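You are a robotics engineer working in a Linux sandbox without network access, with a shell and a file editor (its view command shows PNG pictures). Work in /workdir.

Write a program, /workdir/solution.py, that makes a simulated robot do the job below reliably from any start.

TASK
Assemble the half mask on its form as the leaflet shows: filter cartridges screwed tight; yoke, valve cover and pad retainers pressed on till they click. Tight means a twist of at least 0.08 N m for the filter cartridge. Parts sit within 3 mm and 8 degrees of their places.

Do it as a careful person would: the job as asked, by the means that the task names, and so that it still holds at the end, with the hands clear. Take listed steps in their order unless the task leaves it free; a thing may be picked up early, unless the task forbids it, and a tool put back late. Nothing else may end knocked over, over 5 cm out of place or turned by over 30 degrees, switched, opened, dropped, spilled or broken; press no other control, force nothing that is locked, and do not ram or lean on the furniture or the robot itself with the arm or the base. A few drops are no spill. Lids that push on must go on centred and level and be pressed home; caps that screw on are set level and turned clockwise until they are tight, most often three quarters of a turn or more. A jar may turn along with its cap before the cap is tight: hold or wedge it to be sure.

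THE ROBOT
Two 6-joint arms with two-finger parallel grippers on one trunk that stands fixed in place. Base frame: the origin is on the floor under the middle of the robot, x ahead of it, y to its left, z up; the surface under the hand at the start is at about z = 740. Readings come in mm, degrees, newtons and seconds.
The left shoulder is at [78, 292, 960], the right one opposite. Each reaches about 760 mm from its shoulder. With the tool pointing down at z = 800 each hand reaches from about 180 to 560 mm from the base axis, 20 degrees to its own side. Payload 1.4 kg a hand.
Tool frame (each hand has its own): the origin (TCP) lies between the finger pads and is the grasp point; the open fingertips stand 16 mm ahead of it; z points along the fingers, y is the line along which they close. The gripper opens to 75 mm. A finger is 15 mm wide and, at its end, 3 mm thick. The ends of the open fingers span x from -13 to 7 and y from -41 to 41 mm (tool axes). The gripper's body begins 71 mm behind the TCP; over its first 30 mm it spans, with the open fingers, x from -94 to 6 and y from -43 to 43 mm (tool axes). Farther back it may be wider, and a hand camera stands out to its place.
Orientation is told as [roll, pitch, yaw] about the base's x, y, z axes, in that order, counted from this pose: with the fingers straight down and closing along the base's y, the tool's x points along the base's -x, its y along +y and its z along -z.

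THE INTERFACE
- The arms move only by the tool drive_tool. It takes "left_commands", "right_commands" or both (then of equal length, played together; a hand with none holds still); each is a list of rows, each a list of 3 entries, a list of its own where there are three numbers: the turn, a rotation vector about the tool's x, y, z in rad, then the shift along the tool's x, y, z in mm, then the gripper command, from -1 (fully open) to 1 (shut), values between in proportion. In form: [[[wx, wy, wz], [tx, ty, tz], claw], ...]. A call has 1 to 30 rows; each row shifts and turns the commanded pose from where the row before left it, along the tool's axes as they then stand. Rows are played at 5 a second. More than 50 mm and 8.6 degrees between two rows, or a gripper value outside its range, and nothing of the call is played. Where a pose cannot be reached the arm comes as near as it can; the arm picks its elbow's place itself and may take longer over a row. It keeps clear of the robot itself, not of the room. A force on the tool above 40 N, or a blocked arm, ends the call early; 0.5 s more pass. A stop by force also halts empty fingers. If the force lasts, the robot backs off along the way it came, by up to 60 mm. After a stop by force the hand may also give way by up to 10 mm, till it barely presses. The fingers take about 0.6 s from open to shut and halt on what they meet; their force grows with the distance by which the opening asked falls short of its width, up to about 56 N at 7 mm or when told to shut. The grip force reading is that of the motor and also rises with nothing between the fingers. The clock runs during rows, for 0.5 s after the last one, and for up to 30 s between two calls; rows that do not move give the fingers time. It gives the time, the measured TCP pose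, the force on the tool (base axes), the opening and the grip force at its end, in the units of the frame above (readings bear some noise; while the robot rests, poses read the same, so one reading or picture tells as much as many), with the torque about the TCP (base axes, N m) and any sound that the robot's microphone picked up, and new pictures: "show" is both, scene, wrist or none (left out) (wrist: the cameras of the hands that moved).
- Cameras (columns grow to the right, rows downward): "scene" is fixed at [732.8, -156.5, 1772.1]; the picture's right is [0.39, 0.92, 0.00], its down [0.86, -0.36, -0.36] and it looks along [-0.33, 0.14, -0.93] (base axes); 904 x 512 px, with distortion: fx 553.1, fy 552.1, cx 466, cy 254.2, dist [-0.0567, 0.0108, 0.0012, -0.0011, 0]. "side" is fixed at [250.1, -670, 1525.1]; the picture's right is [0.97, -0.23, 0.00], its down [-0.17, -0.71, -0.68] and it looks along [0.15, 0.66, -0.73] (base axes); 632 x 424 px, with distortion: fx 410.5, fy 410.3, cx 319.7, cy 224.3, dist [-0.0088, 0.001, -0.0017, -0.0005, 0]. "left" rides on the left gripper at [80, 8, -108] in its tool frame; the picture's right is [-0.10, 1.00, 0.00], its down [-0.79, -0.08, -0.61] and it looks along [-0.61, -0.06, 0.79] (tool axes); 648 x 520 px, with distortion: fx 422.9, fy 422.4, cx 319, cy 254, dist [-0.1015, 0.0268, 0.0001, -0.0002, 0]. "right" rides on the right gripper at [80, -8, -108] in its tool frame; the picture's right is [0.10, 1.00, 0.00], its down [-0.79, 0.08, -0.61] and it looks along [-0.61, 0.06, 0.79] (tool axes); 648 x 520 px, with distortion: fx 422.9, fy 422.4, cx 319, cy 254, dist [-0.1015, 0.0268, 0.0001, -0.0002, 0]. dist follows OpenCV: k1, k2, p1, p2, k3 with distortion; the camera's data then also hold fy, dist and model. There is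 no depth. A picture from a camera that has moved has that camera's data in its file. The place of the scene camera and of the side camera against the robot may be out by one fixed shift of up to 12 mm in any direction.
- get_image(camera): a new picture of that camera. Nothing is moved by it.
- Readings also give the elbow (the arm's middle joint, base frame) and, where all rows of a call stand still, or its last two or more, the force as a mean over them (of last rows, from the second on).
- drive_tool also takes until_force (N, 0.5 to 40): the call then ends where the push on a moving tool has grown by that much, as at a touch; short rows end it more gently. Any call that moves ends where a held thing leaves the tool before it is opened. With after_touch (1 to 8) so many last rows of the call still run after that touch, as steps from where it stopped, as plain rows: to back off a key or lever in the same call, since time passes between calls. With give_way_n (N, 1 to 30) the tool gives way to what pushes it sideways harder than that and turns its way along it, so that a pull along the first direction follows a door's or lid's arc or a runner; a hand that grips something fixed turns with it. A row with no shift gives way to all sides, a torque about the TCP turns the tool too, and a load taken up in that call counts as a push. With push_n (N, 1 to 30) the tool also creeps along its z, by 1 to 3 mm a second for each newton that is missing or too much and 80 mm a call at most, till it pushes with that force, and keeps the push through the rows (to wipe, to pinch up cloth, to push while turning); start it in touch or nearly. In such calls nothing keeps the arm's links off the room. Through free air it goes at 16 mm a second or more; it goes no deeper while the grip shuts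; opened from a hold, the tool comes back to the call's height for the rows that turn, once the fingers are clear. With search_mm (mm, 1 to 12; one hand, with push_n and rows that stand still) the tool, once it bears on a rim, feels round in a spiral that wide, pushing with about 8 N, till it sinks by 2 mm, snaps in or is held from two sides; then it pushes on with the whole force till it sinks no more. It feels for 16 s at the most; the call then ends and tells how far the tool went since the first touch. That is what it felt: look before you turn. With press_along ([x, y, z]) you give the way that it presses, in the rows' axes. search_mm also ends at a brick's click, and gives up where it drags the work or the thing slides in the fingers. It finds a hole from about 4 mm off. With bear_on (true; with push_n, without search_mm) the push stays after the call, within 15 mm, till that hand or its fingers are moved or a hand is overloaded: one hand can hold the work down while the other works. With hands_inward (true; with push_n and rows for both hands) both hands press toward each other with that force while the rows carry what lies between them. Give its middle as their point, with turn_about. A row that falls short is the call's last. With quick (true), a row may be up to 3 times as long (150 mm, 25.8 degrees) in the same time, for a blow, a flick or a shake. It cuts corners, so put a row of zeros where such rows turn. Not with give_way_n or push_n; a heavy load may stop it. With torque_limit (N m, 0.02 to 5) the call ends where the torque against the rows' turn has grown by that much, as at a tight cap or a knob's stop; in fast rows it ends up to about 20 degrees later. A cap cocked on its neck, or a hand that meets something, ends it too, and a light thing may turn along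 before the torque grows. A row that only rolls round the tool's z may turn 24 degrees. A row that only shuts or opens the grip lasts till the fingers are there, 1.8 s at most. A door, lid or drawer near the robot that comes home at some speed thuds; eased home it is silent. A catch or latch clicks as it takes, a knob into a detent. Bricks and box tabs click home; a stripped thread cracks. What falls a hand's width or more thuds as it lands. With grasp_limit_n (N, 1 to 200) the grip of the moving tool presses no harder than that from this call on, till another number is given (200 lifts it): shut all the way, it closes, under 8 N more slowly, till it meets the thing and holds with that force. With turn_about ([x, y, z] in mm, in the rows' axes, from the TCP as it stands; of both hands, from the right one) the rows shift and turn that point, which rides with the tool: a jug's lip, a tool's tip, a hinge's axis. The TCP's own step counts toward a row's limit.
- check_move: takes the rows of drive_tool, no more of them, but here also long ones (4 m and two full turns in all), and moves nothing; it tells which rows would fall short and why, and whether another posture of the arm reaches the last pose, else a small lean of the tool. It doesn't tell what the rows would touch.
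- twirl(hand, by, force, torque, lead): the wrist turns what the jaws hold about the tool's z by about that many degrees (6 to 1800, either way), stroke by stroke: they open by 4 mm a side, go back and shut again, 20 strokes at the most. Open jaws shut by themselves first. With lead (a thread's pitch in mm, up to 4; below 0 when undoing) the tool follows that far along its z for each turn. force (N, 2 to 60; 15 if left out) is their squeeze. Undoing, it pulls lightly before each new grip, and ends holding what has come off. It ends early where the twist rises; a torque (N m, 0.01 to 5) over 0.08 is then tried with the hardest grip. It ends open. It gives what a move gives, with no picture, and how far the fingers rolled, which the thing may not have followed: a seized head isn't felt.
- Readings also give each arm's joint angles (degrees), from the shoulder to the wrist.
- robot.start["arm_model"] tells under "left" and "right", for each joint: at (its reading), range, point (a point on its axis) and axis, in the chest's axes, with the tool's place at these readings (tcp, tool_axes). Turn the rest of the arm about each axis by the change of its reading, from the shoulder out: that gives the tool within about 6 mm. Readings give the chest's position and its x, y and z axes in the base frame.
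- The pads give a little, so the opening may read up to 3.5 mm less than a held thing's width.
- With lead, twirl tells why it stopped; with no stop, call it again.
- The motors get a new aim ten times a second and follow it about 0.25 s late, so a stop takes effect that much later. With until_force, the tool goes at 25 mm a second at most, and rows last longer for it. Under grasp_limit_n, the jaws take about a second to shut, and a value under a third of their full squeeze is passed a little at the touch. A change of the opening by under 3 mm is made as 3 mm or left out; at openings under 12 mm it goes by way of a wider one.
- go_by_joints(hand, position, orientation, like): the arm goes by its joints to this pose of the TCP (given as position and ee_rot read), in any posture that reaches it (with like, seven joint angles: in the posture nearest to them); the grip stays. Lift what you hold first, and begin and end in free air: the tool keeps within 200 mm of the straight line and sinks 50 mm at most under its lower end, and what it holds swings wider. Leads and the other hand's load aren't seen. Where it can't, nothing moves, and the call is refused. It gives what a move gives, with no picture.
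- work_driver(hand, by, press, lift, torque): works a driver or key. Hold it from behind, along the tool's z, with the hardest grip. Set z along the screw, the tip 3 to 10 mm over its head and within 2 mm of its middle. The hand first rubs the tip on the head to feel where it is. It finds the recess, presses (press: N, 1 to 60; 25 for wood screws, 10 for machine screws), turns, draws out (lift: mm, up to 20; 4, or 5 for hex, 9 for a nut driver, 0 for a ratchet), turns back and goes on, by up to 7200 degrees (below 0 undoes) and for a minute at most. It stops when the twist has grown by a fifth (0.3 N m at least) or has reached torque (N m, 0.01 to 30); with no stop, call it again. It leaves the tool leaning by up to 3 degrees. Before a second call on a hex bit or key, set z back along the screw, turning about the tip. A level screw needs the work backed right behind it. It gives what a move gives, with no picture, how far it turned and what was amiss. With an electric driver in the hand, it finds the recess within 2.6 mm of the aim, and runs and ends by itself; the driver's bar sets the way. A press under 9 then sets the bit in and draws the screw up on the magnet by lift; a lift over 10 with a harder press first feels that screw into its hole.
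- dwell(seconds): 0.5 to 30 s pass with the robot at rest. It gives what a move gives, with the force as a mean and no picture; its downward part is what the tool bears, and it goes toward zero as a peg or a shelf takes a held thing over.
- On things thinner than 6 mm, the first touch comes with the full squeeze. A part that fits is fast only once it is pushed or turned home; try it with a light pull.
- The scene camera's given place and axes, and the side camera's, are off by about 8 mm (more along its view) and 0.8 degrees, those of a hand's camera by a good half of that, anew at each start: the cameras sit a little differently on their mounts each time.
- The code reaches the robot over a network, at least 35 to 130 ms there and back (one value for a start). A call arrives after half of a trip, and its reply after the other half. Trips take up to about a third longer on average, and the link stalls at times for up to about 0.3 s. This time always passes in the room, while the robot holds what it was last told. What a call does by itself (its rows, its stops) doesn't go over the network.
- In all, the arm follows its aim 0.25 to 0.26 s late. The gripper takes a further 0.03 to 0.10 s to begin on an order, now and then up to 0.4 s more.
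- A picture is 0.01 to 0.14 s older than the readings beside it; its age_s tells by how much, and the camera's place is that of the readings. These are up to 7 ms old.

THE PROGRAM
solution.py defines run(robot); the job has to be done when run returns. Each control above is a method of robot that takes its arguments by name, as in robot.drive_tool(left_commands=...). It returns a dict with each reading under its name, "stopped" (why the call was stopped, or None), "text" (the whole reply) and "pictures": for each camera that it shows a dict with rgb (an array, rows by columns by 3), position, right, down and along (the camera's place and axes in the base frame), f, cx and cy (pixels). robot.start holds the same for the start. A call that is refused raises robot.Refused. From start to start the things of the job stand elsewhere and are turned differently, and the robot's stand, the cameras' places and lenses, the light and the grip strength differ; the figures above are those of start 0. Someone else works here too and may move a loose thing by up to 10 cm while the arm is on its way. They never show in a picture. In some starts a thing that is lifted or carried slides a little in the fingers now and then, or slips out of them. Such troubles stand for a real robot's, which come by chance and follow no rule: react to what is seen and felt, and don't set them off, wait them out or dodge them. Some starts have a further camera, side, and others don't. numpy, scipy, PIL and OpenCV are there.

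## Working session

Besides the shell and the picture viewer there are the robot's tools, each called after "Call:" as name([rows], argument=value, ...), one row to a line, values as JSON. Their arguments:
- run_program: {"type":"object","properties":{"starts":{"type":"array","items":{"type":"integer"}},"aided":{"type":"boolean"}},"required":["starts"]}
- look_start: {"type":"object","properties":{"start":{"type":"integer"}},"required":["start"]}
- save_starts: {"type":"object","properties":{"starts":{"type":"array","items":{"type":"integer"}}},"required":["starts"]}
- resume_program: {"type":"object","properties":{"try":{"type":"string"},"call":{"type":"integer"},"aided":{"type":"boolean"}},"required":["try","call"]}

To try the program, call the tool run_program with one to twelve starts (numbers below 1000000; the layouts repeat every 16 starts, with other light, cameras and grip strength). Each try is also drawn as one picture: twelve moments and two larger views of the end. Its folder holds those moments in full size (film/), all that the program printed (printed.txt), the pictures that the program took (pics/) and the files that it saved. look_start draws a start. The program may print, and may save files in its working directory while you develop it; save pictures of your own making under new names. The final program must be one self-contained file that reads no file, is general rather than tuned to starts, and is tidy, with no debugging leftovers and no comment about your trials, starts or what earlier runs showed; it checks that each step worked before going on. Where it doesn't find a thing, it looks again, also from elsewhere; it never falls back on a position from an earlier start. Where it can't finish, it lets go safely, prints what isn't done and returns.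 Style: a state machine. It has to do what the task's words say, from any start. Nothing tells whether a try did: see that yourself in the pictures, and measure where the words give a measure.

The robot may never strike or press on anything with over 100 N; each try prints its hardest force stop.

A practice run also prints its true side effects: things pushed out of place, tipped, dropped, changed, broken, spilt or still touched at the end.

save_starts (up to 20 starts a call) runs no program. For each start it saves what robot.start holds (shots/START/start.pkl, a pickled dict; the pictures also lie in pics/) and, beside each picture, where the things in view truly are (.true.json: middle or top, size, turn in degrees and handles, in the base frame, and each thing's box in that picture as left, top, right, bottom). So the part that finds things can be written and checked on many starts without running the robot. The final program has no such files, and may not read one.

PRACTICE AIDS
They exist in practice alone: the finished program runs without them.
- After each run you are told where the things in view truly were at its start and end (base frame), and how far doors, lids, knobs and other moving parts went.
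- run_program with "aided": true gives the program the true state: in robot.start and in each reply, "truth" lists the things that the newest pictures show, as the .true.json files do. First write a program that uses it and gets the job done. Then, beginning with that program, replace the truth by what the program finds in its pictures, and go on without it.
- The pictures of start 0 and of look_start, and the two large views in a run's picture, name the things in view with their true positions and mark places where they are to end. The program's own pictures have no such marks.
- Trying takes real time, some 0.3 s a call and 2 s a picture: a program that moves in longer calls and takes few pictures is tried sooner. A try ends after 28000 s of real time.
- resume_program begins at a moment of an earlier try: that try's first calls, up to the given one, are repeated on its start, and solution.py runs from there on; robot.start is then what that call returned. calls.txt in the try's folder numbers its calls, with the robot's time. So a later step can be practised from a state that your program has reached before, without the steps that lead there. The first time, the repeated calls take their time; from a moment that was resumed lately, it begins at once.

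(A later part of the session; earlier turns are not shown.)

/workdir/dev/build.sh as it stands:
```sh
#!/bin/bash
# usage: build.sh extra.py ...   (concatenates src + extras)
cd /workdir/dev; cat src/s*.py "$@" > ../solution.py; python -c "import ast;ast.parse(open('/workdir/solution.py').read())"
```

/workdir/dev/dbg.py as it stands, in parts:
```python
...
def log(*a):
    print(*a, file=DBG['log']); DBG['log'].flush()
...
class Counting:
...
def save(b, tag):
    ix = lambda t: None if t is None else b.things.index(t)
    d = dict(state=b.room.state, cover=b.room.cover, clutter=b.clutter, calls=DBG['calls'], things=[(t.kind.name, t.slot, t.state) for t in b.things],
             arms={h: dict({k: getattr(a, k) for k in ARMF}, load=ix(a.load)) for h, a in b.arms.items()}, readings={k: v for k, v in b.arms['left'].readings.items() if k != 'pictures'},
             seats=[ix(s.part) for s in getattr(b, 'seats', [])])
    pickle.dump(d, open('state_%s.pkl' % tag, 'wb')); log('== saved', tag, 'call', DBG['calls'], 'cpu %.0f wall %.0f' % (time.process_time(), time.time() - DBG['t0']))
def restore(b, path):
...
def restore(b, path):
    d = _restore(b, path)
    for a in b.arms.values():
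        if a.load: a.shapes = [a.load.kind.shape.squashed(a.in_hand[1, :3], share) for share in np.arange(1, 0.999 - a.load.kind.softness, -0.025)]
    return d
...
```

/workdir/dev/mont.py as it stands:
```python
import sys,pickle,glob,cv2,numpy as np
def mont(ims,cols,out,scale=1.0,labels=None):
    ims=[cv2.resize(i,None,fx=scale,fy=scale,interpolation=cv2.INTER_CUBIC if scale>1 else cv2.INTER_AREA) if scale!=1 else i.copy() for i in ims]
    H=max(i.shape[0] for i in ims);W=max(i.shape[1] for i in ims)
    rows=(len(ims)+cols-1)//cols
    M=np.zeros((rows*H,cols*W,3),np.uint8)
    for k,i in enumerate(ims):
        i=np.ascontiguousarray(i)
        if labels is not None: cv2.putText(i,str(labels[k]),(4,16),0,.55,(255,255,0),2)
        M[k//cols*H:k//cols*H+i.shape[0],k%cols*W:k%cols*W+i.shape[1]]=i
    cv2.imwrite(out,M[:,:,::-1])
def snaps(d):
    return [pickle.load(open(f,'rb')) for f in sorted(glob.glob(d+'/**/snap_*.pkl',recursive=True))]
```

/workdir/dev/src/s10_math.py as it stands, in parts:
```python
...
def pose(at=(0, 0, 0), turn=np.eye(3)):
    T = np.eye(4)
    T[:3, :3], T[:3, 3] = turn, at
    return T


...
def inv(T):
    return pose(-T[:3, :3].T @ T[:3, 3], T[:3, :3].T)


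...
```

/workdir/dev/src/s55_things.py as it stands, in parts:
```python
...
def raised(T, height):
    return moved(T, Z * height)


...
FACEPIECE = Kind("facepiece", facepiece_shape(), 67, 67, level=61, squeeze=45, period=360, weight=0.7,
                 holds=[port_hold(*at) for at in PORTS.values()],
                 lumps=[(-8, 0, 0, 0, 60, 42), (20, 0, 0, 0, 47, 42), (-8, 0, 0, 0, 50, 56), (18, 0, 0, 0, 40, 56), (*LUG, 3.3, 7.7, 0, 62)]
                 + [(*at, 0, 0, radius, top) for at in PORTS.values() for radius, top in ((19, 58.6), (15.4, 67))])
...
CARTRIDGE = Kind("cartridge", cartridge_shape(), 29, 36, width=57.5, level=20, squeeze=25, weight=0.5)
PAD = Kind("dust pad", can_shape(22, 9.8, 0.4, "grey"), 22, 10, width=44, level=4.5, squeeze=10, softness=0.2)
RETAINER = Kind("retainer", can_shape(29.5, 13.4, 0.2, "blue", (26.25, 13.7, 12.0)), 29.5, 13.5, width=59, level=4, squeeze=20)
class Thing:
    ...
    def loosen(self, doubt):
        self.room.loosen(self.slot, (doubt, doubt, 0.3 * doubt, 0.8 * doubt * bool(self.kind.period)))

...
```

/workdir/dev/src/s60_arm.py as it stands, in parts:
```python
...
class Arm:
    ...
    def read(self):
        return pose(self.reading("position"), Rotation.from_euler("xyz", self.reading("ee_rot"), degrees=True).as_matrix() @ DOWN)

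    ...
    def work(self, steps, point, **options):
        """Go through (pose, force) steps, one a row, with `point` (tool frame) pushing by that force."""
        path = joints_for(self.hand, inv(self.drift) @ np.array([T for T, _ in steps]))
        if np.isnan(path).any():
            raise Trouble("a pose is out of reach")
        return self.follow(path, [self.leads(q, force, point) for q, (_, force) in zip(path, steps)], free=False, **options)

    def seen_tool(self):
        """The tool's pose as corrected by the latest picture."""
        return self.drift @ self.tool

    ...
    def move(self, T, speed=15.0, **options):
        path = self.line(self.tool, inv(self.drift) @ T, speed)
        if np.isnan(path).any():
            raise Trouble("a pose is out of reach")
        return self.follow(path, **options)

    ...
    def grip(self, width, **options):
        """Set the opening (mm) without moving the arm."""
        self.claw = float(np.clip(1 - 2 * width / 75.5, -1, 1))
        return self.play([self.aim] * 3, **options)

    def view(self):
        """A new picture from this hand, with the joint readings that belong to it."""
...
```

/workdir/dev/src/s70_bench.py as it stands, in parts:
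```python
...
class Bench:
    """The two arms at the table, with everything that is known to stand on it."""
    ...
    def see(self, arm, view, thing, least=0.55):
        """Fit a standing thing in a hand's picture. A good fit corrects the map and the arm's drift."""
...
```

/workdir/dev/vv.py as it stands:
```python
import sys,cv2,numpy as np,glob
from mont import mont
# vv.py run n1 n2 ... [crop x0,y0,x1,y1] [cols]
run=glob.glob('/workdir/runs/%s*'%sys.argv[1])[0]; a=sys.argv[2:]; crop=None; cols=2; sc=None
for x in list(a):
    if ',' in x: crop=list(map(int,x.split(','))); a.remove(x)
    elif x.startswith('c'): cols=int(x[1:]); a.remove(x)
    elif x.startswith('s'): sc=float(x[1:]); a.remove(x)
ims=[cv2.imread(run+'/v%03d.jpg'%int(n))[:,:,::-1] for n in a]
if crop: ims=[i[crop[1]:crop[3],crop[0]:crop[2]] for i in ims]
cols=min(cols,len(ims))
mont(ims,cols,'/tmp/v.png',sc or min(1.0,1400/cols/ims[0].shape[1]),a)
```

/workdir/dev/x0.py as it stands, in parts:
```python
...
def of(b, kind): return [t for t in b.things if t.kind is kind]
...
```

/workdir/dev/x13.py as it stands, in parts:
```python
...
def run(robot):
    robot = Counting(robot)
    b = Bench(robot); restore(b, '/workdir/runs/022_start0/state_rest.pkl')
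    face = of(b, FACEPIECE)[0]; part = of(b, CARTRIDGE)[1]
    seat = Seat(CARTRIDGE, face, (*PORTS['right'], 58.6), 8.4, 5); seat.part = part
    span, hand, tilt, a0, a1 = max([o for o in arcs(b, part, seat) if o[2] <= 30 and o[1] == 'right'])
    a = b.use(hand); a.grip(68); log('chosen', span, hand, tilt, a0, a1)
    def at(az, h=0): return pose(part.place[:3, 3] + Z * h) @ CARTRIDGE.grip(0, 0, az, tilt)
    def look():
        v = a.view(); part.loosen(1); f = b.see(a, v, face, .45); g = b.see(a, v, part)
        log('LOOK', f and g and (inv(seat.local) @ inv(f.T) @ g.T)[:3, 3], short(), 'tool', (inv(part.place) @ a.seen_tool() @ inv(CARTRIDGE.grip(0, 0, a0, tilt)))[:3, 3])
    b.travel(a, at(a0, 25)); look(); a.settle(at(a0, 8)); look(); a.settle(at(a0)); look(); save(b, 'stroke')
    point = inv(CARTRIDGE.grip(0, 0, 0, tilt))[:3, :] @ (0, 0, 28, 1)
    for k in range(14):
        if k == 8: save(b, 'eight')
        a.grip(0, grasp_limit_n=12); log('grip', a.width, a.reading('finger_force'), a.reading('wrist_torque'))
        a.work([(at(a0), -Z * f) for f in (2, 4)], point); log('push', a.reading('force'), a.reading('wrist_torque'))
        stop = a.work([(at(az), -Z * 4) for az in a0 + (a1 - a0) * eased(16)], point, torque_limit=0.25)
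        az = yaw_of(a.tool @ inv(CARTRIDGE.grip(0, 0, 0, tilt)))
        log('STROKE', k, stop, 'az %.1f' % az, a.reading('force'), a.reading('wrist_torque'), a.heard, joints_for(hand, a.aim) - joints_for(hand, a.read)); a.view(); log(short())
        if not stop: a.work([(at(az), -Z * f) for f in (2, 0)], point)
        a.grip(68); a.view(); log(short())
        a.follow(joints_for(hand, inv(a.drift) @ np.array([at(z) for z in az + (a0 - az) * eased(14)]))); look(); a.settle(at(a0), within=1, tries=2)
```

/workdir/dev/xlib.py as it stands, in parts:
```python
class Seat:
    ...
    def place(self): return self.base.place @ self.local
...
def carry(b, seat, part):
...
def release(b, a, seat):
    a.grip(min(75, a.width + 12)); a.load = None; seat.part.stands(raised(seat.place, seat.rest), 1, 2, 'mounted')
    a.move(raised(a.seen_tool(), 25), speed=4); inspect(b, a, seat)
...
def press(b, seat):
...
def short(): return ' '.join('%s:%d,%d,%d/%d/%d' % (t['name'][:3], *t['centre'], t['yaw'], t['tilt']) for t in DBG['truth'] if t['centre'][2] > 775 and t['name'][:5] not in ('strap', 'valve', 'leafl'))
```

```bash
cd /workdir; grep -v '^  v' runs/032_start0/log.txt | cut -c1-260
```

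```text
arc (np.float64(62.0), 'left', np.float64(40.0), np.float64(-6.0), np.float64(-68.0))
arc (np.float64(82.0), 'left', np.float64(45.0), np.float64(4.0), np.float64(-78.0))
arc (np.float64(46.0), 'right', np.float64(25.0), np.float64(30.0), np.float64(-16.0))
arc (np.float64(60.0), 'right', np.float64(30.0), np.float64(32.0), np.float64(-28.0))
arc (np.float64(68.0), 'right', np.float64(35.0), np.float64(32.0), np.float64(-36.0))
arc (np.float64(72.0), 'right', np.float64(40.0), np.float64(32.0), np.float64(-40.0))
arc (np.float64(76.0), 'right', np.float64(45.0), np.float64(34.0), np.float64(-42.0))
chosen 60.0 right 30.0 32.0 -28.0
LOOK [0.53 0.46 4.95] mas:554,-20,783/-90/0 inl:549,14,822/154/95 out:514,-20,820/-48/0 fil:556,-60,832/-31/0 tool [-3.73 -2.05 23.42]
LOOK [0.39 0.38 5.06] mas:554,-20,783/-90/0 inl:549,14,822/154/95 out:514,-20,820/-48/0 fil:556,-60,832/-31/0 tool [ 1.91 -0.64  8.15]
LOOK [0.41 0.37 5.01] mas:554,-20,783/-90/0 inl:549,14,822/154/95 out:514,-20,820/-48/0 fil:556,-60,832/-31/0 tool [-0.21 -0.54 -2.03]
== saved stroke call 459 cpu 3 wall 22
grip 56.9 14.3 [0.01, 0.02, -0.02]
push [-1.6, -1.6, 2.8] [-0.01, -0.11, 0.01]
STROKE 0 None az -28.2 [-3.3, -3.4, 1.9] [0.22, -0.14, 0.07]  [ 0.24  1.67  0.55  1.22 -0.32 -0.16]
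mas:554,-20,784/-90/0 inl:550,14,822/153/95 out:514,-19,820/-49/0 fil:556,-60,831/-91/0
mas:554,-20,783/-90/0 inl:550,13,822/152/95 out:514,-19,820/-49/0 fil:556,-60,831/-91/0
LOOK [0.06 0.22 4.53] mas:554,-20,783/-90/0 inl:550,13,822/152/95 out:514,-19,820/-49/0 fil:556,-60,831/-91/0 tool [-1.25  2.01 -0.25]
grip 57.2 7.6 [-0.01, -0.03, 0.01]
push [-2.1, -1.6, 2.7] [-0.01, -0.09, -0.04]
STROKE 1 None az -28.1 [-4.9, -3.4, 5.6] [0.11, 0.01, 0.02]  [ 0.21  1.75  0.58  1.29 -0.55  0.16]
mas:554,-20,783/-90/0 inl:550,13,822/152/95 out:514,-19,820/-49/0 fil:556,-60,831/-151/0
mas:554,-20,783/-90/0 inl:549,14,822/152/95 out:514,-19,820/-49/0 fil:555,-60,831/-151/0
LOOK [-0.04  0.14  4.01] mas:554,-20,783/-90/0 inl:549,14,822/152/95 out:514,-19,820/-49/0 fil:555,-60,831/-151/0 tool [-0.19 -0.73  1.41]
grip 56.9 13.2 [-0.04, -0.02, 0.01]
push [-0.2, 0.2, 4.1] [-0.04, 0.01, -0.01]
STROKE 2 None az -27.9 [-0.3, -0.8, 3.3] [-0.01, 0.06, 0.03]  [0.24 1.63 1.14 0.79 0.13 0.19]
mas:554,-20,784/-91/0 inl:549,14,822/152/95 out:514,-19,820/-49/0 fil:555,-60,830/149/0
mas:554,-20,783/-90/0 inl:549,14,822/152/95 out:514,-19,820/-49/0 fil:556,-60,830/149/0
LOOK [-0.05  0.13  3.31] mas:554,-20,783/-90/0 inl:549,14,822/152/95 out:514,-19,820/-49/0 fil:556,-60,830/149/0 tool [0.63 0.41 1.48]
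grip 56.5 15.4 [-0.01, -0.07, -0.02]
push [-4.3, -1.0, 3.4] [-0.01, -0.12, 0.07]
STROKE 3 None az -28.0 [-2.6, -2.0, 2.8] [0.17, -0.03, 0.03]  [ 0.22  1.51  1.19  0.65 -0.02  0.03]
mas:554,-20,783/-90/0 inl:550,13,822/152/95 out:514,-19,820/-49/0 fil:556,-60,829/89/0
mas:554,-21,783/-90/0 inl:550,13,822/152/95 out:515,-20,820/-49/0 fil:556,-61,829/89/0
LOOK [0.05 0.16 2.59] mas:554,-21,783/-90/0 inl:550,13,822/152/95 out:515,-20,820/-49/0 fil:556,-61,829/89/0 tool [1.18 0.04 0.1 ]
grip 57.2 8.0 [-0.03, -0.04, 0.02]
push [-2.2, -0.4, 4.1] [-0.02, -0.05, -0.04]
STROKE 4 None az -28.0 [-3.2, -1.8, 2.7] [0.05, -0.01, 0.06]  [ 0.07  1.64  1.28  0.46 -0.51  0.01]
mas:554,-21,783/-90/0 inl:550,13,822/152/95 out:515,-20,820/-49/0 fil:556,-61,829/29/0
mas:554,-21,783/-90/0 inl:550,13,822/152/95 out:515,-20,820/-49/0 fil:556,-61,829/29/0
LOOK [0.09 0.25 1.85] mas:554,-21,783/-90/0 inl:550,13,822/152/95 out:515,-20,820/-49/0 fil:556,-61,829/29/0 tool [-0.79  1.3   3.59]
grip 56.9 8.9 [-0.04, -0.01, -0.03]
push [1.9, 0.7, 4.0] [-0.08, 0.01, -0.02]
STROKE 5 None az -27.8 [-4.5, -4.3, 3.2] [0.16, -0.12, 0.07]  [ 0.15  1.99 -0.    1.84 -0.46  0.32]
mas:554,-21,783/-90/0 inl:550,12,822/152/95 out:515,-20,820/-49/0 fil:556,-61,828/-31/0
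mas:554,-21,783/-90/0 inl:550,12,822/152/95 out:515,-20,820/-49/0 fil:556,-61,828/-31/0
LOOK [-0.01  0.15  1.28] mas:554,-21,783/-90/0 inl:550,12,822/152/95 out:515,-20,820/-49/0 fil:556,-61,828/-31/0 tool [ 0.35  1.35 -0.14]
grip 56.9 15.6 [-0.05, 0.03, -0.05]
push [6.5, 4.3, 5.6] [-0.05, 0.13, -0.01]
STROKE 6 None az -27.8 [-3.3, -2.9, 2.6] [0.13, -0.06, 0.12]  [ 0.32  2.36 -0.56  2.06  0.05  0.33]
mas:554,-21,783/-90/0 inl:549,12,822/151/95 out:515,-20,820/-49/0 fil:556,-61,827/-91/0
mas:554,-21,783/-90/0 inl:549,12,822/151/95 out:515,-20,820/-49/0 fil:556,-61,827/-91/0
LOOK [0.11 0.3  0.43] mas:554,-21,783/-90/0 inl:549,12,822/151/95 out:515,-20,820/-49/0 fil:556,-61,827/-91/0 tool [-0.84  2.09  1.36]
grip 57.2 8.1 [-0.03, 0.03, 0.03]
push [1.6, 0.8, 4.6] [0.05, 0.03, 0.02]
STROKE 7 None az -27.7 [-2.5, -2.0, 3.9] [-0.02, 0.02, 0.03]  [ 0.26  2.33 -0.31  1.88 -0.29  0.48]
mas:554,-21,784/-90/0 inl:548,11,822/147/96 out:515,-21,820/-49/0 fil:556,-61,827/-151/0
mas:554,-21,783/-90/0 inl:548,11,822/146/96 out:515,-21,820/-49/0 fil:556,-61,827/-151/0
LOOK [ 0.15  0.41 -0.42] mas:554,-21,783/-90/0 inl:548,11,822/146/96 out:515,-21,820/-49/0 fil:556,-61,827/-151/0 tool [-0.03  1.05  2.63]
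grip 56.9 9.8 [0.02, -0.04, -0.05]
push [0.4, 0.5, 3.6] [-0.06, 0.04, -0.05]
STROKE 8 None az -27.4 [-7.5, -6.0, 2.0] [0.18, -0.11, 0.15]  [0.19 1.39 1.1  0.98 0.1  0.78]
mas:554,-20,783/-91/0 inl:548,10,822/143/96 out:515,-20,820/-49/0 fil:556,-60,826/150/0
mas:554,-21,783/-91/0 inl:548,10,822/142/97 out:515,-20,820/-49/0 fil:556,-61,826/150/0
LOOK [-0.17  0.04 -1.03] mas:554,-21,783/-91/0 inl:548,10,822/142/97 out:515,-20,820/-49/0 fil:556,-61,826/150/0 tool [-0.36 -0.72 -0.61]
```

```bash
cd /workdir/dev; python - <<'E'
s=open('x13.py').read()
s=s.replace("for k in range(9):","for k in range(14):\n        if k == 8: save(b, 'eight')")
open('x13.py','w').write(s)
E
./build.sh dbg.py x0.py xlib.py x13.py
```

```text
(no output)
```

Call:
resume_program(try="022_start0", call=446, aided=true)

```text
start 0: the program ran to its end; ended at 1029 s after 160 calls; force stops 0; side effects: none; picture: runs/033_start0/film.png
truly, at the start (base frame, mm): mask facepiece middle [589.0, 153.0, 773.0], turned -89.0 degrees; inlet valve middle [447.0, 154.0, 748.0], turned 134.0 degrees; inlet valve middle [475.0, 327.0, 748.0], turned -105.0 degrees; outlet valve middle [601.0, 334.0, 748.0], turned -16.0 degrees; dust pad middle [479.0, -238.0, 745.0], turned -161.0 degrees; dust pad middle [655.0, -242.0, 745.0], turned -25.0 degrees; valve cover middle [478.0, 404.0, 752.0], turned -105.0 degrees; strap yoke middle [436.0, 254.0, 746.0], turned 157.0 degrees; filter cartridge middle [302.0, 35.0, 758.0], turned 129.0 degrees; pad retainer middle [370.0, -371.0, 747.0], turned -13.0 degrees; filter cartridge middle [318.0, -79.0, 758.0], turned 15.0 degrees; pad retainer middle [554.0, -184.0, 747.0], turned 179.0 degrees
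truly, at the end (base frame, mm): mask facepiece middle [554.0, -20.0, 783.0], turned -91.0 degrees; inlet valve middle [549.0, 11.0, 822.0], turned 149.0 degrees; outlet valve middle [515.0, -19.0, 820.0], turned -49.0 degrees; dust pad middle [479.0, -238.0, 745.0], turned -161.0 degrees; dust pad middle [655.0, -242.0, 745.0], turned -25.0 degrees; valve cover middle [514.0, -19.0, 821.0], turned -138.0 degrees; strap yoke middle [595.0, -21.0, 808.0], turned 89.0 degrees; filter cartridge middle [302.0, 35.0, 758.0], turned 129.0 degrees; pad retainer middle [370.0, -371.0, 747.0], turned -13.0 degrees; filter cartridge middle [555.0, -60.0, 826.0], turned 148.0 degrees; pad retainer middle [554.0, -184.0, 747.0], turned 179.0 degrees; leaflet middle [795.0, 97.0, 873.0], turned -88.0 degrees
```

```bash
cd /workdir; grep -v '^  v' runs/033_start0/log.txt | cut -c1-260 | sed -n '/saved eight/,$p'
```

```text
== saved eight call 545 cpu 8 wall 242
grip 56.9 9.4 [0.02, -0.03, -0.01]
push [-0.1, 0.6, 2.5] [-0.06, -0.07, -0.05]
STROKE 8 None az -27.3 [-3.0, -2.5, 2.8] [0.09, -0.04, 0.12]  [ 0.17  2.24 -0.23  2.01 -0.05  0.9 ]
mas:554,-21,783/-90/0 inl:550,12,822/152/95 out:515,-21,820/-49/0 fil:556,-61,826/150/0
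mas:554,-21,783/-90/0 inl:550,12,822/152/95 out:515,-21,820/-49/0 fil:556,-61,826/150/0
LOOK [-0.05  0.21 -1.05] mas:554,-21,783/-90/0 inl:550,12,822/152/95 out:515,-21,820/-49/0 fil:556,-61,826/150/0 tool [ 0.78 -0.44  1.88]
grip 56.5 14.2 [-0.06, 0.1, 0.0]
push [-4.9, -1.8, 3.4] [-0.03, -0.07, -0.05]
  t=957 STOPPED stopped in row 3 (right hand): the torque grew by the amount asked; the commanded pose is now the measured one
  t=957 reply {'stopped in row 3 (right hand)': 'the torque grew by the amount asked; the commanded pose is now the measured one'}
STROKE 9 stopped in row 3 (right hand): the torque grew by the amount asked; the commanded pose is now the measured one az 30.2 [-1.9, -1.4, -0.1] [0.01, -0.01, 0.01]  [0. 0. 0. 0. 0. 0.]
mas:554,-20,784/-91/0 inl:550,13,822/151/95 out:515,-19,820/-49/0 fil:555,-60,826/148/0
mas:554,-20,783/-91/0 inl:550,13,822/151/95 out:515,-19,820/-49/0 fil:555,-60,826/148/0
LOOK [-0.39 -0.08 -0.86] mas:554,-20,783/-91/0 inl:550,13,822/151/95 out:515,-19,820/-49/0 fil:555,-60,826/148/0 tool [ 0.77 -1.47  0.48]
grip 56.9 7.8 [-0.04, -0.03, -0.04]
push [1.3, 0.3, 4.4] [-0.04, 0.01, -0.01]
  t=973 STOPPED stopped in row 4 (right hand): the torque grew by the amount asked; the commanded pose is now the measured one
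  t=973 reply {'stopped in row 4 (right hand)': 'the torque grew by the amount asked; the commanded pose is now the measured one'}
STROKE 10 stopped in row 4 (right hand): the torque grew by the amount asked; the commanded pose is now the measured one az 27.8 [1.4, -1.1, 1.3] [0.05, 0.03, 0.0]  [0. 0. 0. 0. 0. 0.]
mas:554,-20,784/-92/0 inl:550,12,822/150/95 out:515,-19,820/-50/0 fil:555,-60,826/148/0
mas:554,-20,784/-92/0 inl:550,12,822/150/95 out:515,-19,820/-50/0 fil:555,-60,826/148/0
LOOK [-0.55 -0.07 -0.9 ] mas:554,-20,783/-92/0 inl:550,12,822/150/95 out:515,-19,820/-50/0 fil:555,-60,826/148/0 tool [-0.42 -0.31  0.05]
grip 56.9 15.1 [0.02, 0.01, -0.01]
push [1.7, 1.4, 4.9] [-0.09, -0.03, -0.01]
  t=988 STOPPED stopped in row 3 (right hand): the torque grew by the amount asked; the commanded pose is now the measured one
  t=988 reply {'stopped in row 3 (right hand)': 'the torque grew by the amount asked; the commanded pose is now the measured one'}
STROKE 11 stopped in row 3 (right hand): the torque grew by the amount asked; the commanded pose is now the measured one az 31.6 [0.5, -0.1, 0.2] [0.02, 0.04, -0.05]  [0. 0. 0. 0. 0. 0.]
mas:554,-20,784/-91/0 inl:549,12,822/150/96 out:515,-19,820/-49/0 fil:555,-60,826/148/0
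mas:554,-20,783/-91/0 inl:549,12,822/150/96 out:515,-19,820/-49/0 fil:555,-60,826/148/0
LOOK [-0.5  -0.09 -0.79] mas:554,-20,783/-91/0 inl:549,12,822/150/96 out:515,-19,820/-49/0 fil:555,-60,826/148/0 tool [-2.62  0.12 -1.5 ]
grip 56.9 15.9 [-0.02, -0.07, -0.02]
push [-2.2, -0.5, 4.1] [0.06, -0.09, 0.04]
  t=1003 STOPPED stopped in row 3 (right hand): the torque grew by the amount asked; the commanded pose is now the measured one
  t=1003 reply {'stopped in row 3 (right hand)': 'the torque grew by the amount asked; the commanded pose is now the measured one'}
STROKE 12 stopped in row 3 (right hand): the torque grew by the amount asked; the commanded pose is now the measured one az 31.5 [-10.3, -4.7, 0.3] [0.03, -0.14, 0.06]  [0. 0. 0. 0. 0. 0.]
mas:554,-20,784/-91/0 inl:549,12,822/150/95 out:515,-19,820/-49/0 fil:556,-60,826/148/0
mas:554,-20,783/-91/0 inl:549,12,822/149/96 out:515,-20,820/-49/0 fil:556,-60,826/148/0
LOOK [-0.26  0.07 -1.  ] mas:554,-20,783/-91/0 inl:549,12,822/149/96 out:515,-20,820/-49/0 fil:556,-60,826/148/0 tool [-1.62  1.13 -1.21]
grip 56.9 15.7 [-0.01, 0.04, -0.03]
push [-4.3, -1.3, 3.2] [-0.03, -0.11, 0.0]
  t=1018 STOPPED stopped in row 4 (right hand): the torque grew by the amount asked; the commanded pose is now the measured one
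  t=1018 reply {'stopped in row 4 (right hand)': 'the torque grew by the amount asked; the commanded pose is now the measured one'}
STROKE 13 stopped in row 4 (right hand): the torque grew by the amount asked; the commanded pose is now the measured one az 30.8 [0.5, 0.2, 1.2] [0.1, 0.09, 0.07]  [0. 0. 0. 0. 0. 0.]
mas:554,-20,784/-91/0 inl:549,11,822/149/96 out:515,-19,820/-49/0 fil:555,-60,826/148/0
mas:554,-20,783/-91/0 inl:549,11,822/149/96 out:515,-19,820/-49/0 fil:555,-60,826/148/0
LOOK [-0.71 -0.24 -0.63] mas:554,-20,783/-91/0 inl:549,11,822/149/96 out:515,-19,820/-49/0 fil:555,-60,826/148/0 tool [-2.17  0.15 -1.74]
```

```bash
cd /workdir/dev
cat > x14.py <<'E'
def run(robot):
    robot = Counting(robot)
    b = Bench(robot); restore(b, '/workdir/runs/033_start0/state_eight.pkl')
    face = of(b, FACEPIECE)[0]; cart = of(b, CARTRIDGE)[1]; a = b.arms['right']; tilt = 30
    def at(az, h=0): return pose(cart.place[:3, 3] + Z * h) @ CARTRIDGE.grip(0, 0, az, tilt)
    point = inv(CARTRIDGE.grip(0, 0, 0, tilt))[:3, :] @ (0, 0, 28, 1)
    a.grip(0, grasp_limit_n=12); a.work([(at(32), -Z * f) for f in (2, 4)], point)
    stop = a.work([(at(az), -Z * 4) for az in np.linspace(32, -34, 27)], point, torque_limit=0.2); log(stop)
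    a.grip(68); a.move(raised(a.seen_tool(), 40)); cart.loosen(2); v = a.view(); b.see(a, v, face, .45); b.see(a, v, cart); log(short())
    save(b, 'tight')
    seat = Seat(PAD, cart, (0, 0, 32), 4); a = carry(b, seat, of(b, PAD)[0]); log(short()); release(b, a, seat); log(short()); save(b, 'pad')
    seat = Seat(RETAINER, cart, (0, 0, 31), 5, 1.2, span=10); a = carry(b, seat, of(b, RETAINER)[0]); log(short()); release(b, a, seat); log(short()); save(b, 'ret')
    press(b, seat); log(short())
E
./build.sh dbg.py x0.py xlib.py x14.py
```

```text
(no output)
```

Call:
resume_program(try="033_start0", call=545, aided=true)

```text
start 0: the program ran to its end; ended at 1094 s after 82 calls; force stops 0; side effects: none; picture: runs/034_start0/film.png
truly, at the start (base frame, mm): mask facepiece middle [589.0, 153.0, 773.0], turned -89.0 degrees; inlet valve middle [447.0, 154.0, 748.0], turned 134.0 degrees; inlet valve middle [475.0, 327.0, 748.0], turned -105.0 degrees; outlet valve middle [601.0, 334.0, 748.0], turned -16.0 degrees; dust pad middle [479.0, -238.0, 745.0], turned -161.0 degrees; dust pad middle [655.0, -242.0, 745.0], turned -25.0 degrees; valve cover middle [478.0, 404.0, 752.0], turned -105.0 degrees; strap yoke middle [436.0, 254.0, 746.0], turned 157.0 degrees; filter cartridge middle [302.0, 35.0, 758.0], turned 129.0 degrees; pad retainer middle [370.0, -371.0, 747.0], turned -13.0 degrees; filter cartridge middle [318.0, -79.0, 758.0], turned 15.0 degrees; pad retainer middle [554.0, -184.0, 747.0], turned 179.0 degrees
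truly, at the end (base frame, mm): mask facepiece middle [554.0, -20.0, 783.0], turned -89.0 degrees; inlet valve middle [551.0, 9.0, 822.0], turned 151.0 degrees; outlet valve middle [515.0, -20.0, 820.0], turned -50.0 degrees; dust pad middle [557.0, -60.0, 844.0], turned -153.0 degrees; dust pad middle [655.0, -242.0, 745.0], turned -25.0 degrees; valve cover middle [514.0, -20.0, 821.0], turned -136.0 degrees; strap yoke middle [595.0, -19.0, 808.0], turned 91.0 degrees; filter cartridge middle [302.0, 35.0, 758.0], turned 129.0 degrees; pad retainer middle [557.0, -60.0, 845.0], turned 17.0 degrees; filter cartridge middle [557.0, -60.0, 826.0], turned 150.0 degrees; pad retainer middle [554.0, -184.0, 747.0], turned 179.0 degrees; leaflet middle [795.0, 97.0, 873.0], turned -88.0 degrees
```

```bash
cd /workdir; grep -v 'trim' runs/034_start0/log.txt | cut -c1-220
```

```text
  t=944 STOPPED stopped in row 27 (right hand): the torque grew by the amount asked; the commanded pose is now the measured one
  t=944 reply {'stopped in row 27 (right hand)': 'the torque grew by the amount asked; the commanded pose is now the measured one'}
stopped in row 27 (right hand): the torque grew by the amount asked; the commanded pose is now the measured one
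  v000 see facepiece OK score 0.65 n 224 surprise 1.5 sd [0.19 0.13 0.29] at [553.66 -25.14 750.14] -0.3 drift [-0.61 -0.31 -1.17]
  v000 see cartridge OK score 0.86 n 354 surprise 2.1 sd [0.11 0.08 0.3 ] at [557.19 -65.18 811.08] 0.0 drift [ 0.42 -0.09  2.37]
mas:554,-20,783/-91/0 inl:550,13,822/152/95 out:515,-20,820/-49/0 fil:556,-60,826/149/0
== saved tight call 551 cpu 2 wall 237
plan dust pad 25.270971152964364 right 29.0 7.5
  v001 see dust pad OK score 0.75 n 104 surprise 1.0 sd [0.12 0.28 0.58] at [ 476.76 -243.28  739.02] 0.0 drift [ 0.18  0.19 -0.34]
  v002 see dust pad OK score 0.78 n 105 surprise 0.6 sd [0.12 0.13 0.53] at [ 476.66 -242.98  739.1 ] 0.0 drift [-0.32 -0.36 -0.63]
  v003 see dust pad OK score 0.73 n 105 surprise 0.9 sd [0.11 0.1  0.51] at [ 476.37 -242.71  739.16] 0.0 drift [-0.02 -0.49 -0.52]
  v004 see dust pad OK score 0.77 n 105 surprise 0.6 sd [0.11 0.1  0.52] at [ 476.34 -242.55  739.18] 0.0 drift [-0.28 -0.44 -0.45]
  v005 load dust pad FAIL score 0.49 n 81 surprise 1.2 sd [0.24 0.18 1.54] moved [0. 0. 0.] [0. 0. 0.] w 31.3
  v006 see cartridge OK score 0.81 n 283 surprise 2.0 sd [0.12 0.12 0.31] at [556.86 -64.94 810.56] 0.0 drift [ 0.97 -0.22  2.65]
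  v006 load dust pad FAIL score 0.24 n 95 surprise 1.5 sd [0.38 0.38 1.8 ] moved [0. 0. 0.] [0. 0. 0.] w 31.3
   rel [ 1.53 -0.48 27.52] lean 0.3 [([558.0, -60.0, 871.0], -153.0, 0, [866.0, 876.0])] [4.6, 2.0, 0.6]
  v007 see cartridge OK score 0.79 n 259 surprise 1.4 sd [0.14 0.17 0.34] at [556.61 -64.59 810.22] 0.0 drift [ 0.99 -0.81  1.73]
  v007 load dust pad FAIL score 0.27 n 87 surprise 2.2 sd [0.36 0.36 1.89] moved [0. 0. 0.] [0. 0. 0.] w 31.3
   rel [-0.08 -0.34  5.8 ] lean 0.3 [([556.0, -61.0, 850.0], -153.0, 0, [845.0, 855.0])] [4.5, 2.4, 1.5]
  v008 see cartridge OK score 0.79 n 261 surprise 1.3 sd [0.13 0.15 0.32] at [556.45 -64.57 809.92] 0.0 drift [ 0.87 -0.02  1.92]
  v008 load dust pad FAIL score 0.31 n 86 surprise 1.0 sd [0.36 0.31 2.14] moved [0. 0. 0.] [0. 0. 0.] w 31.3
   rel [1.99 0.81 4.27] lean 0.2 [([558.0, -59.0, 848.0], -153.0, 0, [843.0, 854.0])] [2.5, 1.9, 2.7]
  v009 see cartridge OK score 0.82 n 256 surprise 1.2 sd [0.13 0.16 0.33] at [556.42 -64.65 809.69] 0.0 drift [0.45 0.52 1.86]
  v009 load dust pad FAIL score 0.35 n 98 surprise 1.6 sd [0.25 0.36 1.28] moved [0. 0. 0.] [0. 0. 0.] w 31.3
   rel [-1.54  0.4  14.01] lean 0.3 [([555.0, -60.0, 858.0], -153.0, 0, [853.0, 863.0])] [-9.5, -4.3, -1.8]
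  v010 see cartridge OK score 0.79 n 257 surprise 1.0 sd [0.13 0.16 0.32] at [556.41 -64.75 809.51] 0.0 drift [0.26 0.63 1.55]
  v010 load dust pad FAIL score 0.34 n 94 surprise 1.5 sd [0.28 0.39 1.34] moved [0. 0. 0.] [0. 0. 0.] w 31.3
   rel [ 0.53 -0.21 12.12] lean 0.2 [([557.0, -60.0, 856.0], -153.0, 0, [851.0, 861.0])] [2.5, 0.6, 0.6]
  v011 see cartridge OK score 0.80 n 253 surprise 1.0 sd [0.13 0.15 0.32] at [556.33 -64.66 809.36] 0.0 drift [ 0.77 -0.47  1.45]
  v011 load dust pad FAIL score 0.26 n 62 surprise 1.3 sd [0.44 0.34 2.33] moved [0. 0. 0.] [0. 0. 0.] w 31.3
   rel [ 1.2  -0.09  0.25] lean 0.3 [([557.0, -60.0, 844.0], -153.0, 0, [839.0, 849.0])] [1.3, 0.4, 2.3]
mas:554,-20,783/-91/0 inl:550,12,822/151/95 out:515,-20,820/-49/0 dus:557,-60,844/-153/0 fil:556,-60,826/149/0
  v012 see cartridge OK score 0.75 n 239 surprise 1.0 sd [0.15 0.2  0.37] at [556.21 -64.62 809.23] 0.0 drift [ 0.68 -0.49  0.76]
  v012 see dust pad FAIL score 0.27 n 75 surprise 2.9 sd [0.26 0.46 1.26] at [556.33 -64.66 841.36] 0.0 drift [ 0.68 -0.49  0.76]
INSPECT dust pad None [([557.0, -61.0, 844.0], -152.0, 0, [839.0, 849.0])] [([554.0, -20.0, 783.0], -90.0, 0, [750.0, 817.0])]
mas:554,-20,783/-90/0 inl:550,10,822/150/95 out:515,-21,820/-48/0 dus:557,-61,844/-152/0 fil:556,-60,826/150/0
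== saved pad call 581 cpu 20 wall 327
plan retainer 23.972471480898527 right 26.0 30.0
  v013 see retainer OK score 0.86 n 284 surprise 2.1 sd [0.08 0.15 0.34] at [ 362.04 -375.44  739.31] 0.0 drift [-0.82  0.66 -1.48]
  v014 see retainer OK score 0.86 n 308 surprise 1.4 sd [0.07 0.07 0.29] at [ 362.1  -375.36  739.42] 0.0 drift [-1.22  0.5  -1.15]
  v015 see retainer OK score 0.86 n 307 surprise 1.6 sd [0.07 0.05 0.28] at [ 362.24 -375.1   739.55] 0.0 drift [-1.44  0.26 -1.25]
  v016 see retainer OK score 0.86 n 307 surprise 1.4 sd [0.07 0.05 0.28] at [ 362.34 -375.03  739.62] 0.0 drift [-1.32  0.42 -1.04]
  v017 load retainer OK score 0.84 n 277 surprise 0.2 sd [0.08 0.06 0.34] moved [ 0.08  0.04 -0.1 ] [ 0.21 -0.11 -0.1 ] w 58.3
  v018 see cartridge OK score 0.74 n 227 surprise 1.3 sd [0.16 0.26 0.46] at [556.09 -64.84 809.36] 0.0 drift [-0.28  1.46  1.05]
  v018 load retainer OK score 0.81 n 277 surprise 0.2 sd [0.09 0.06 0.35] moved [-0.1  -0.04  0.12] [ 0.02 -0.06 -0.01] w 58.3
   rel [-1.92  2.28 26.2 ] lean 0.2 [([555.0, -58.0, 871.0], 17.0, 1, [863.0, 878.0])] [-0.8, -0.7, 0.4]
  v019 see cartridge OK score 0.76 n 189 surprise 1.2 sd [0.16 0.29 0.55] at [556.13 -64.93 809.25] 0.0 drift [-0.2   0.99  1.62]
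  v019 load retainer OK score 0.80 n 277 surprise 0.1 sd [0.09 0.06 0.36] moved [ 0.02 -0.01 -0.04] [-0.09 -0.03  0.04] w 58.3
   rel [ 1.14 -1.4  11.79] lean 0.4 [([558.0, -61.0, 856.0], 17.0, 0, [849.0, 863.0])] [-10.4, -5.6, -1.3]
  v020 see cartridge OK score 0.76 n 173 surprise 0.9 sd [0.17 0.3  0.59] at [556.1  -64.84 809.18] 0.0 drift [ 0.47 -0.89  1.07]
  v020 load retainer OK score 0.82 n 277 surprise 0.2 sd [0.09 0.06 0.36] moved [ 0.07  0.03 -0.1 ] [-0.01  0.08  0.01] w 58.3
   rel [ 0.61 -1.52  9.4 ] lean 0.4 [([558.0, -62.0, 854.0], 17.0, 1, [846.0, 862.0])] [0.3, -0.2, 1.1]
  v021 see cartridge OK score 0.72 n 170 surprise 0.6 sd [0.16 0.31 0.62] at [556.11 -64.81 809.15] 0.0 drift [ 0.18 -0.21  0.8 ]
  v021 load retainer OK score 0.80 n 277 surprise 0.2 sd [0.09 0.06 0.36] moved [ 0.01 -0.    0.01] [ 0.04 -0.   -0.02] w 58.3
   rel [1.46 0.29 8.33] lean 0.1 [([559.0, -60.0, 853.0], 17.0, 1, [845.0, 860.0])] [3.9, 1.3, 0.6]
  v022 see cartridge OK score 0.75 n 190 surprise 0.7 sd [0.16 0.29 0.55] at [556.09 -64.79 809.08] 0.0 drift [ 0.3  -0.15  1.07]
  v022 load retainer OK score 0.81 n 276 surprise 0.1 sd [0.09 0.06 0.36] moved [-0.06 -0.02  0.07] [ 0.01 -0.02 -0.01] w 58.3
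   rel [-0.08 -0.23 13.47] lean 0.1 [([557.0, -60.0, 858.0], 17.0, 1, [850.0, 865.0])] [3.2, 1.8, 0.2]
  v023 see cartridge OK score 0.85 n 133 surprise 0.8 sd [0.16 0.29 0.66] at [556.12 -64.74 809.03] 0.0 drift [-0.11 -0.54  0.78]
  v023 load retainer OK score 0.78 n 277 surprise 1.0 sd [0.09 0.06 0.37] moved [ 0.15 -0.02 -0.04] [ 0.1   1.98 -0.05] w 58.3
   rel [-0.31 -0.05  2.27] lean 2.0 [([557.0, -60.0, 847.0], 17.0, 3, [839.0, 856.0])] [-0.1, 0.1, 2.3]
mas:554,-20,784/-89/0 inl:551,10,822/151/95 out:515,-20,820/-50/0 dus:557,-60,844/-153/0 pad:557,-60,847/17/3 fil:557,-60,826/150/0
  v024 see cartridge OK score 0.86 n 115 surprise 0.5 sd [0.17 0.44 0.8 ] at [556.11 -64.75 808.99] 0.0 drift [-0.1   0.02  0.49]
  v024 see retainer OK score 0.84 n 306 surprise 1.3 sd [0.07 0.08 0.31] at [555.45 -65.04 840.85] 0.0 drift [ 0.23  0.04 -0.41]
INSPECT retainer [-0.9  -0.29  1.85] [([557.0, -60.0, 846.0], 17.0, 0, [839.0, 854.0])] [([554.0, -20.0, 783.0], -89.0, 0, [750.0, 817.0])]
mas:554,-20,783/-89/0 inl:551,10,822/151/95 out:515,-20,820/-50/0 dus:557,-60,844/-153/0 pad:557,-60,846/17/0 fil:557,-60,826/150/0
== saved ret call 612 cpu 24 wall 385
push tilt 23.0 right
  v025 see cartridge OK score 0.88 n 88 surprise 0.8 sd [0.18 0.47 0.86] at [556.23 -64.76 808.9 ] 0.0 drift [-0.8   0.76  0.35]
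  v025 see retainer OK score 0.83 n 290 surprise 1.0 sd [0.07 0.09 0.3 ] at [555.34 -65.27 840.88] 0.0 drift [-0.52  0.77 -0.76]
INSPECT retainer [-1.03 -0.5   2.14] [([557.0, -60.0, 846.0], 17.0, 0, [839.0, 854.0])] [([554.0, -20.0, 783.0], -89.0, 0, [750.0, 817.0])]
  v026 see cartridge OK score 0.89 n 79 surprise 0.9 sd [0.17 0.4  0.82] at [556.29 -64.77 808.86] 0.0 drift [-1.13  0.62 -0.17]
  v026 see retainer OK score 0.81 n 264 surprise 1.3 sd [0.07 0.08 0.29] at [555.3  -65.43 840.99] 0.0 drift [-0.83  0.59 -1.27]
INSPECT retainer [-1.16 -0.61  2.26] [([557.0, -60.0, 846.0], 17.0, 0, [839.0, 854.0])] [([554.0, -20.0, 783.0], -89.0, 0, [750.0, 817.0])]
PRESS 4 [-3.9, -0.9, 2.6] [ 0.05  2.38 -0.31  1.86  0.17 -0.03] 
PRESS 7 [-0.4, 0.0, 7.0] [-0.19  3.15  0.86  2.66 -0.2  -0.34] 
PRESS 10 [-8.1, -3.1, 8.9] [-0.27  3.83  2.19  2.98 -0.02 -0.31] 
PRESS 13 [0.4, 0.8, 11.1] [-0.11  4.92  1.94  4.46  0.13 -0.26] 
PRESS 16 [1.5, 1.0, 15.3] [ 0.14  6.38  2.71  5.4   0.36 -0.15] 
  t=1089 reply {'heard': 'snap'}
PRESS 19 [-7.1, -2.8, 15.2] [-0.12  6.93  3.42  6.14  0.51 -0.03] snap
  v027 see cartridge OK score 0.86 n 100 surprise 0.6 sd [0.18 0.53 0.89] at [556.3  -64.76 808.82] 0.0 drift [-0.37  0.16  0.38]
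  v027 see retainer OK score 0.85 n 306 surprise 0.8 sd [0.07 0.1  0.32] at [555.67 -65.39 840.62] 0.0 drift [-0.3  -0.02  0.3 ]
INSPECT retainer [-0.63 -0.41  0.89] [([557.0, -60.0, 845.0], 17.0, 0, [838.0, 852.0])] [([554.0, -20.0, 783.0], -89.0, 0, [750.0, 817.0])]
mas:554,-20,783/-89/0 inl:551,9,822/151/95 out:515,-20,820/-50/0 dus:557,-60,844/-153/0 pad:557,-60,845/17/0 fil:557,-60,826/150/0
```

```bash
cd /workdir/dev; python vv.py 034 4 5 10 12 22 27 c3 200,200,1100,1000
```

```text
(no output)
```

View /tmp/v.png

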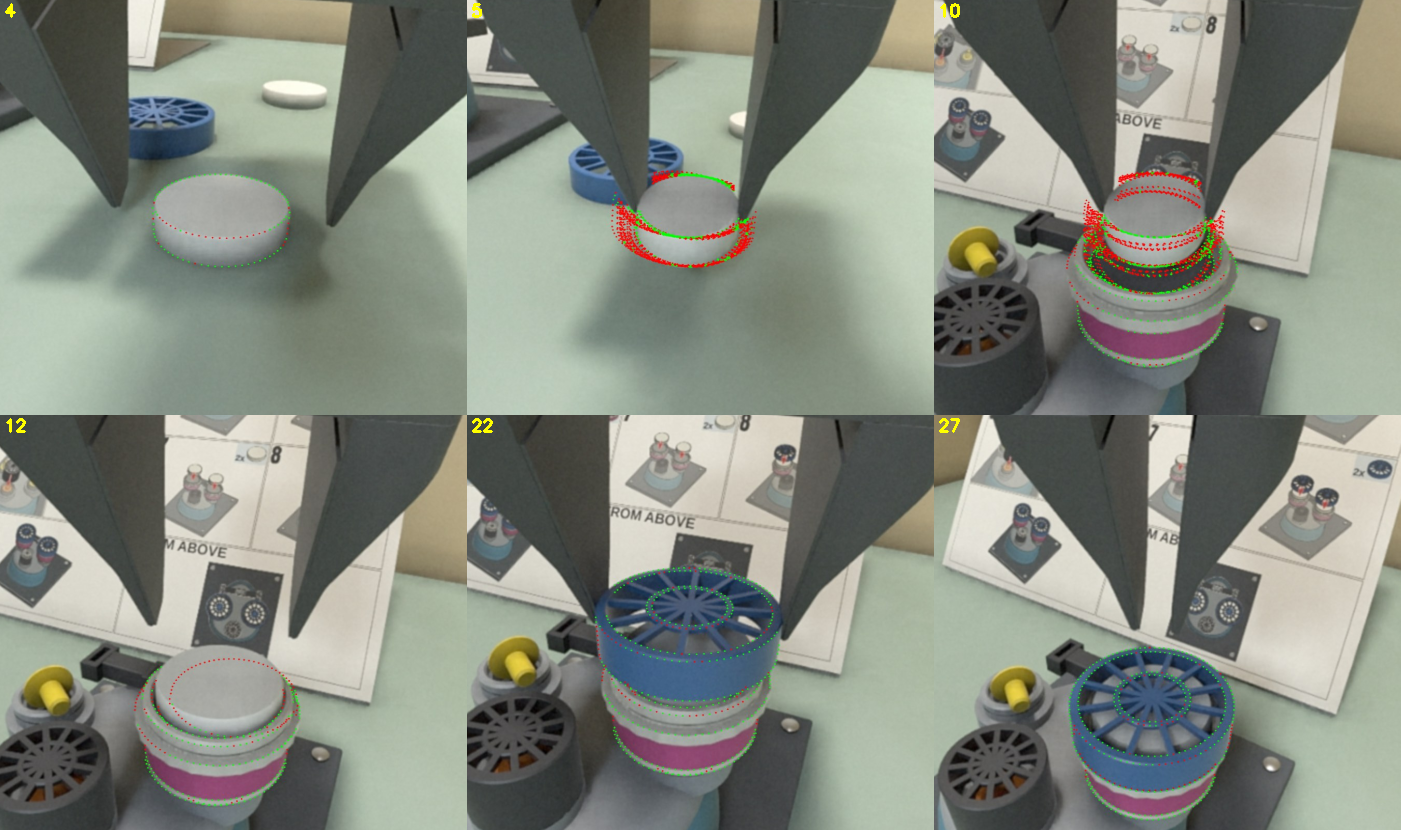

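```bash
cd /workdir; cat runs/030_start0/log.txt | cut -c1-250; cat dev/arg.txt
```

```text
joints lo [-1.13  0.39 -0.86] [0.53 0.65 1.17] hi [-1.51  0.16 -3.16] [0.41 0.44 1.09] step sd [0.58 0.87 1.32] q [ 0.06  0.44 -0.77  0.92  0.03 -0.  ] [0.07 0.1  0.21 0.14 0.03 0.04] wall 1.0 sim 0.8
[[-0.47 -1.1  -0.79 -0.92 -1.46 -1.5  -1.9  -0.96 -0.38 -1.72 -1.41 -0.16 -1.14 -1.9 ]
 [ 0.39  1.6   0.66  1.29  0.44  0.35  0.21 -0.81  0.57 -0.77 -0.14  1.02  0.39  0.21]
 [ 1.5  -0.4   0.   -0.4  -1.7  -1.3  -1.9  -0.3   0.   -2.4  -2.2   0.2  -0.4  -2.8 ]]
1 row lo [-1.89 -0.24 -3.31] [1.   0.65 1.95] hi [-1.97 -0.1  -5.11] [1.21 0.71 2.43] step sd [1.03 0.91 2.15] q [-0.    0.5  -0.38  0.69  0.02 -0.04] [0.06 0.12 0.45 0.24 0.04 0.03] wall 1.0 sim 0.8
[[-1.46 -1.37 -0.96 -2.44  0.83 -1.73 -1.73 -2.57 -2.08 -2.97 -3.11 -1.41 -2.35 -3.06]
 [-0.01 -0.5  -0.59  0.26 -0.36  0.57  1.24 -0.46 -0.37 -0.82  0.48 -1.04 -0.46 -1.22]
 [-3.8  -1.9  -2.1  -2.9   2.2  -2.9  -3.2  -5.2  -5.3  -5.4  -5.2  -2.2  -4.5  -4.  ]]
2 rows lo [-1.3  -0.   -1.29] [0.89 0.47 1.84] hi [-1.25  0.19 -3.27] [0.7  0.67 1.57] step sd [1.16 0.75 2.23] q [ 0.01  0.5  -0.8   0.98  0.01 -0.05] [0.05 0.12 0.33 0.14 0.03 0.03] wall 1.2 sim 1.0
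[[-0.52 -1.14 -0.29 -1.64 -1.55 -0.47 -3.42 -1.72 -0.83 -1.72 -2.26  0.29 -1.68 -1.23]
 [ 0.08 -0.28 -1.04  0.08  0.7   0.17  0.52  0.12  0.35  0.12 -0.95  0.13 -0.01 -0.01]
 [ 0.5  -0.4   0.4  -1.2  -1.1  -0.1  -5.3  -1.7   0.2  -1.6  -3.5   1.7  -3.7  -2.3 ]]
6 rows lo [-1.67 -0.24 -2.68] [0.47 0.41 0.87] hi [-0.79  0.08 -3.68] [0.75 0.67 1.9 ] step sd [0.83 0.81 2.02] q [-0.01  0.62 -0.76  0.98  0.01 -0.07] [0.04 0.08 0.26 0.2  0.04 0.04] wall 2.0 sim 1.8
[[-0.74 -1.41 -1.32 -1.77 -1.59 -0.92 -1.68 -1.41 -2.17 -2.48 -2.12 -1.86 -1.86 -2.08]
 [-0.37  0.3  -0.19  0.03  0.17 -0.5  -0.23 -0.59 -0.77  0.17 -1.13 -0.37  0.3  -0.15]
 [-2.   -2.   -2.   -3.4  -1.7  -1.2  -3.3  -2.3  -3.6  -3.9  -2.9  -4.3  -2.5  -2.4 ]]
25 rows lo [-2.17  0.02 -3.73] [0.69 0.49 1.44] hi [-0.61 -0.24 -1.81] [0.73 0.49 1.58] step sd [1.12 0.66 2.01] q [ 0.02  0.62 -0.55  0.89 -0.   -0.05] [0.06 0.07 0.32 0.18 0.03 0.04] wall 6.4 sim 5.6
[[-2.8  -3.16 -2.48 -2.71 -1.9  -2.04 -1.9  -2.44 -2.71 -3.02 -1.01 -1.63 -1.72 -0.83]
 [ 1.33 -0.06  0.17 -0.06  0.44 -0.06  0.21 -0.64 -0.06 -0.24 -0.9  -0.15  0.12  0.12]
 [-5.1  -6.   -3.2  -4.8  -2.7  -3.9  -3.5  -5.   -5.   -5.1  -2.6  -2.3  -2.4  -0.7 ]]
[('drop',11.5,(0,0)),('drop',11.5,(0,-1)),('drop',11.5,(-1,0)),('drop',11.5,(0,1)),(2,12,(0,0)),(2,12,(0,0)),(2,12,(1,0)),(2,12,(0,1)),('drop',11,(0,-1.8)),('drop',11,(1.8,0)),('drop',11,(-1.8,0)),('drop',11,(0,1.8)),('drop',11,(0,2.6))]
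```

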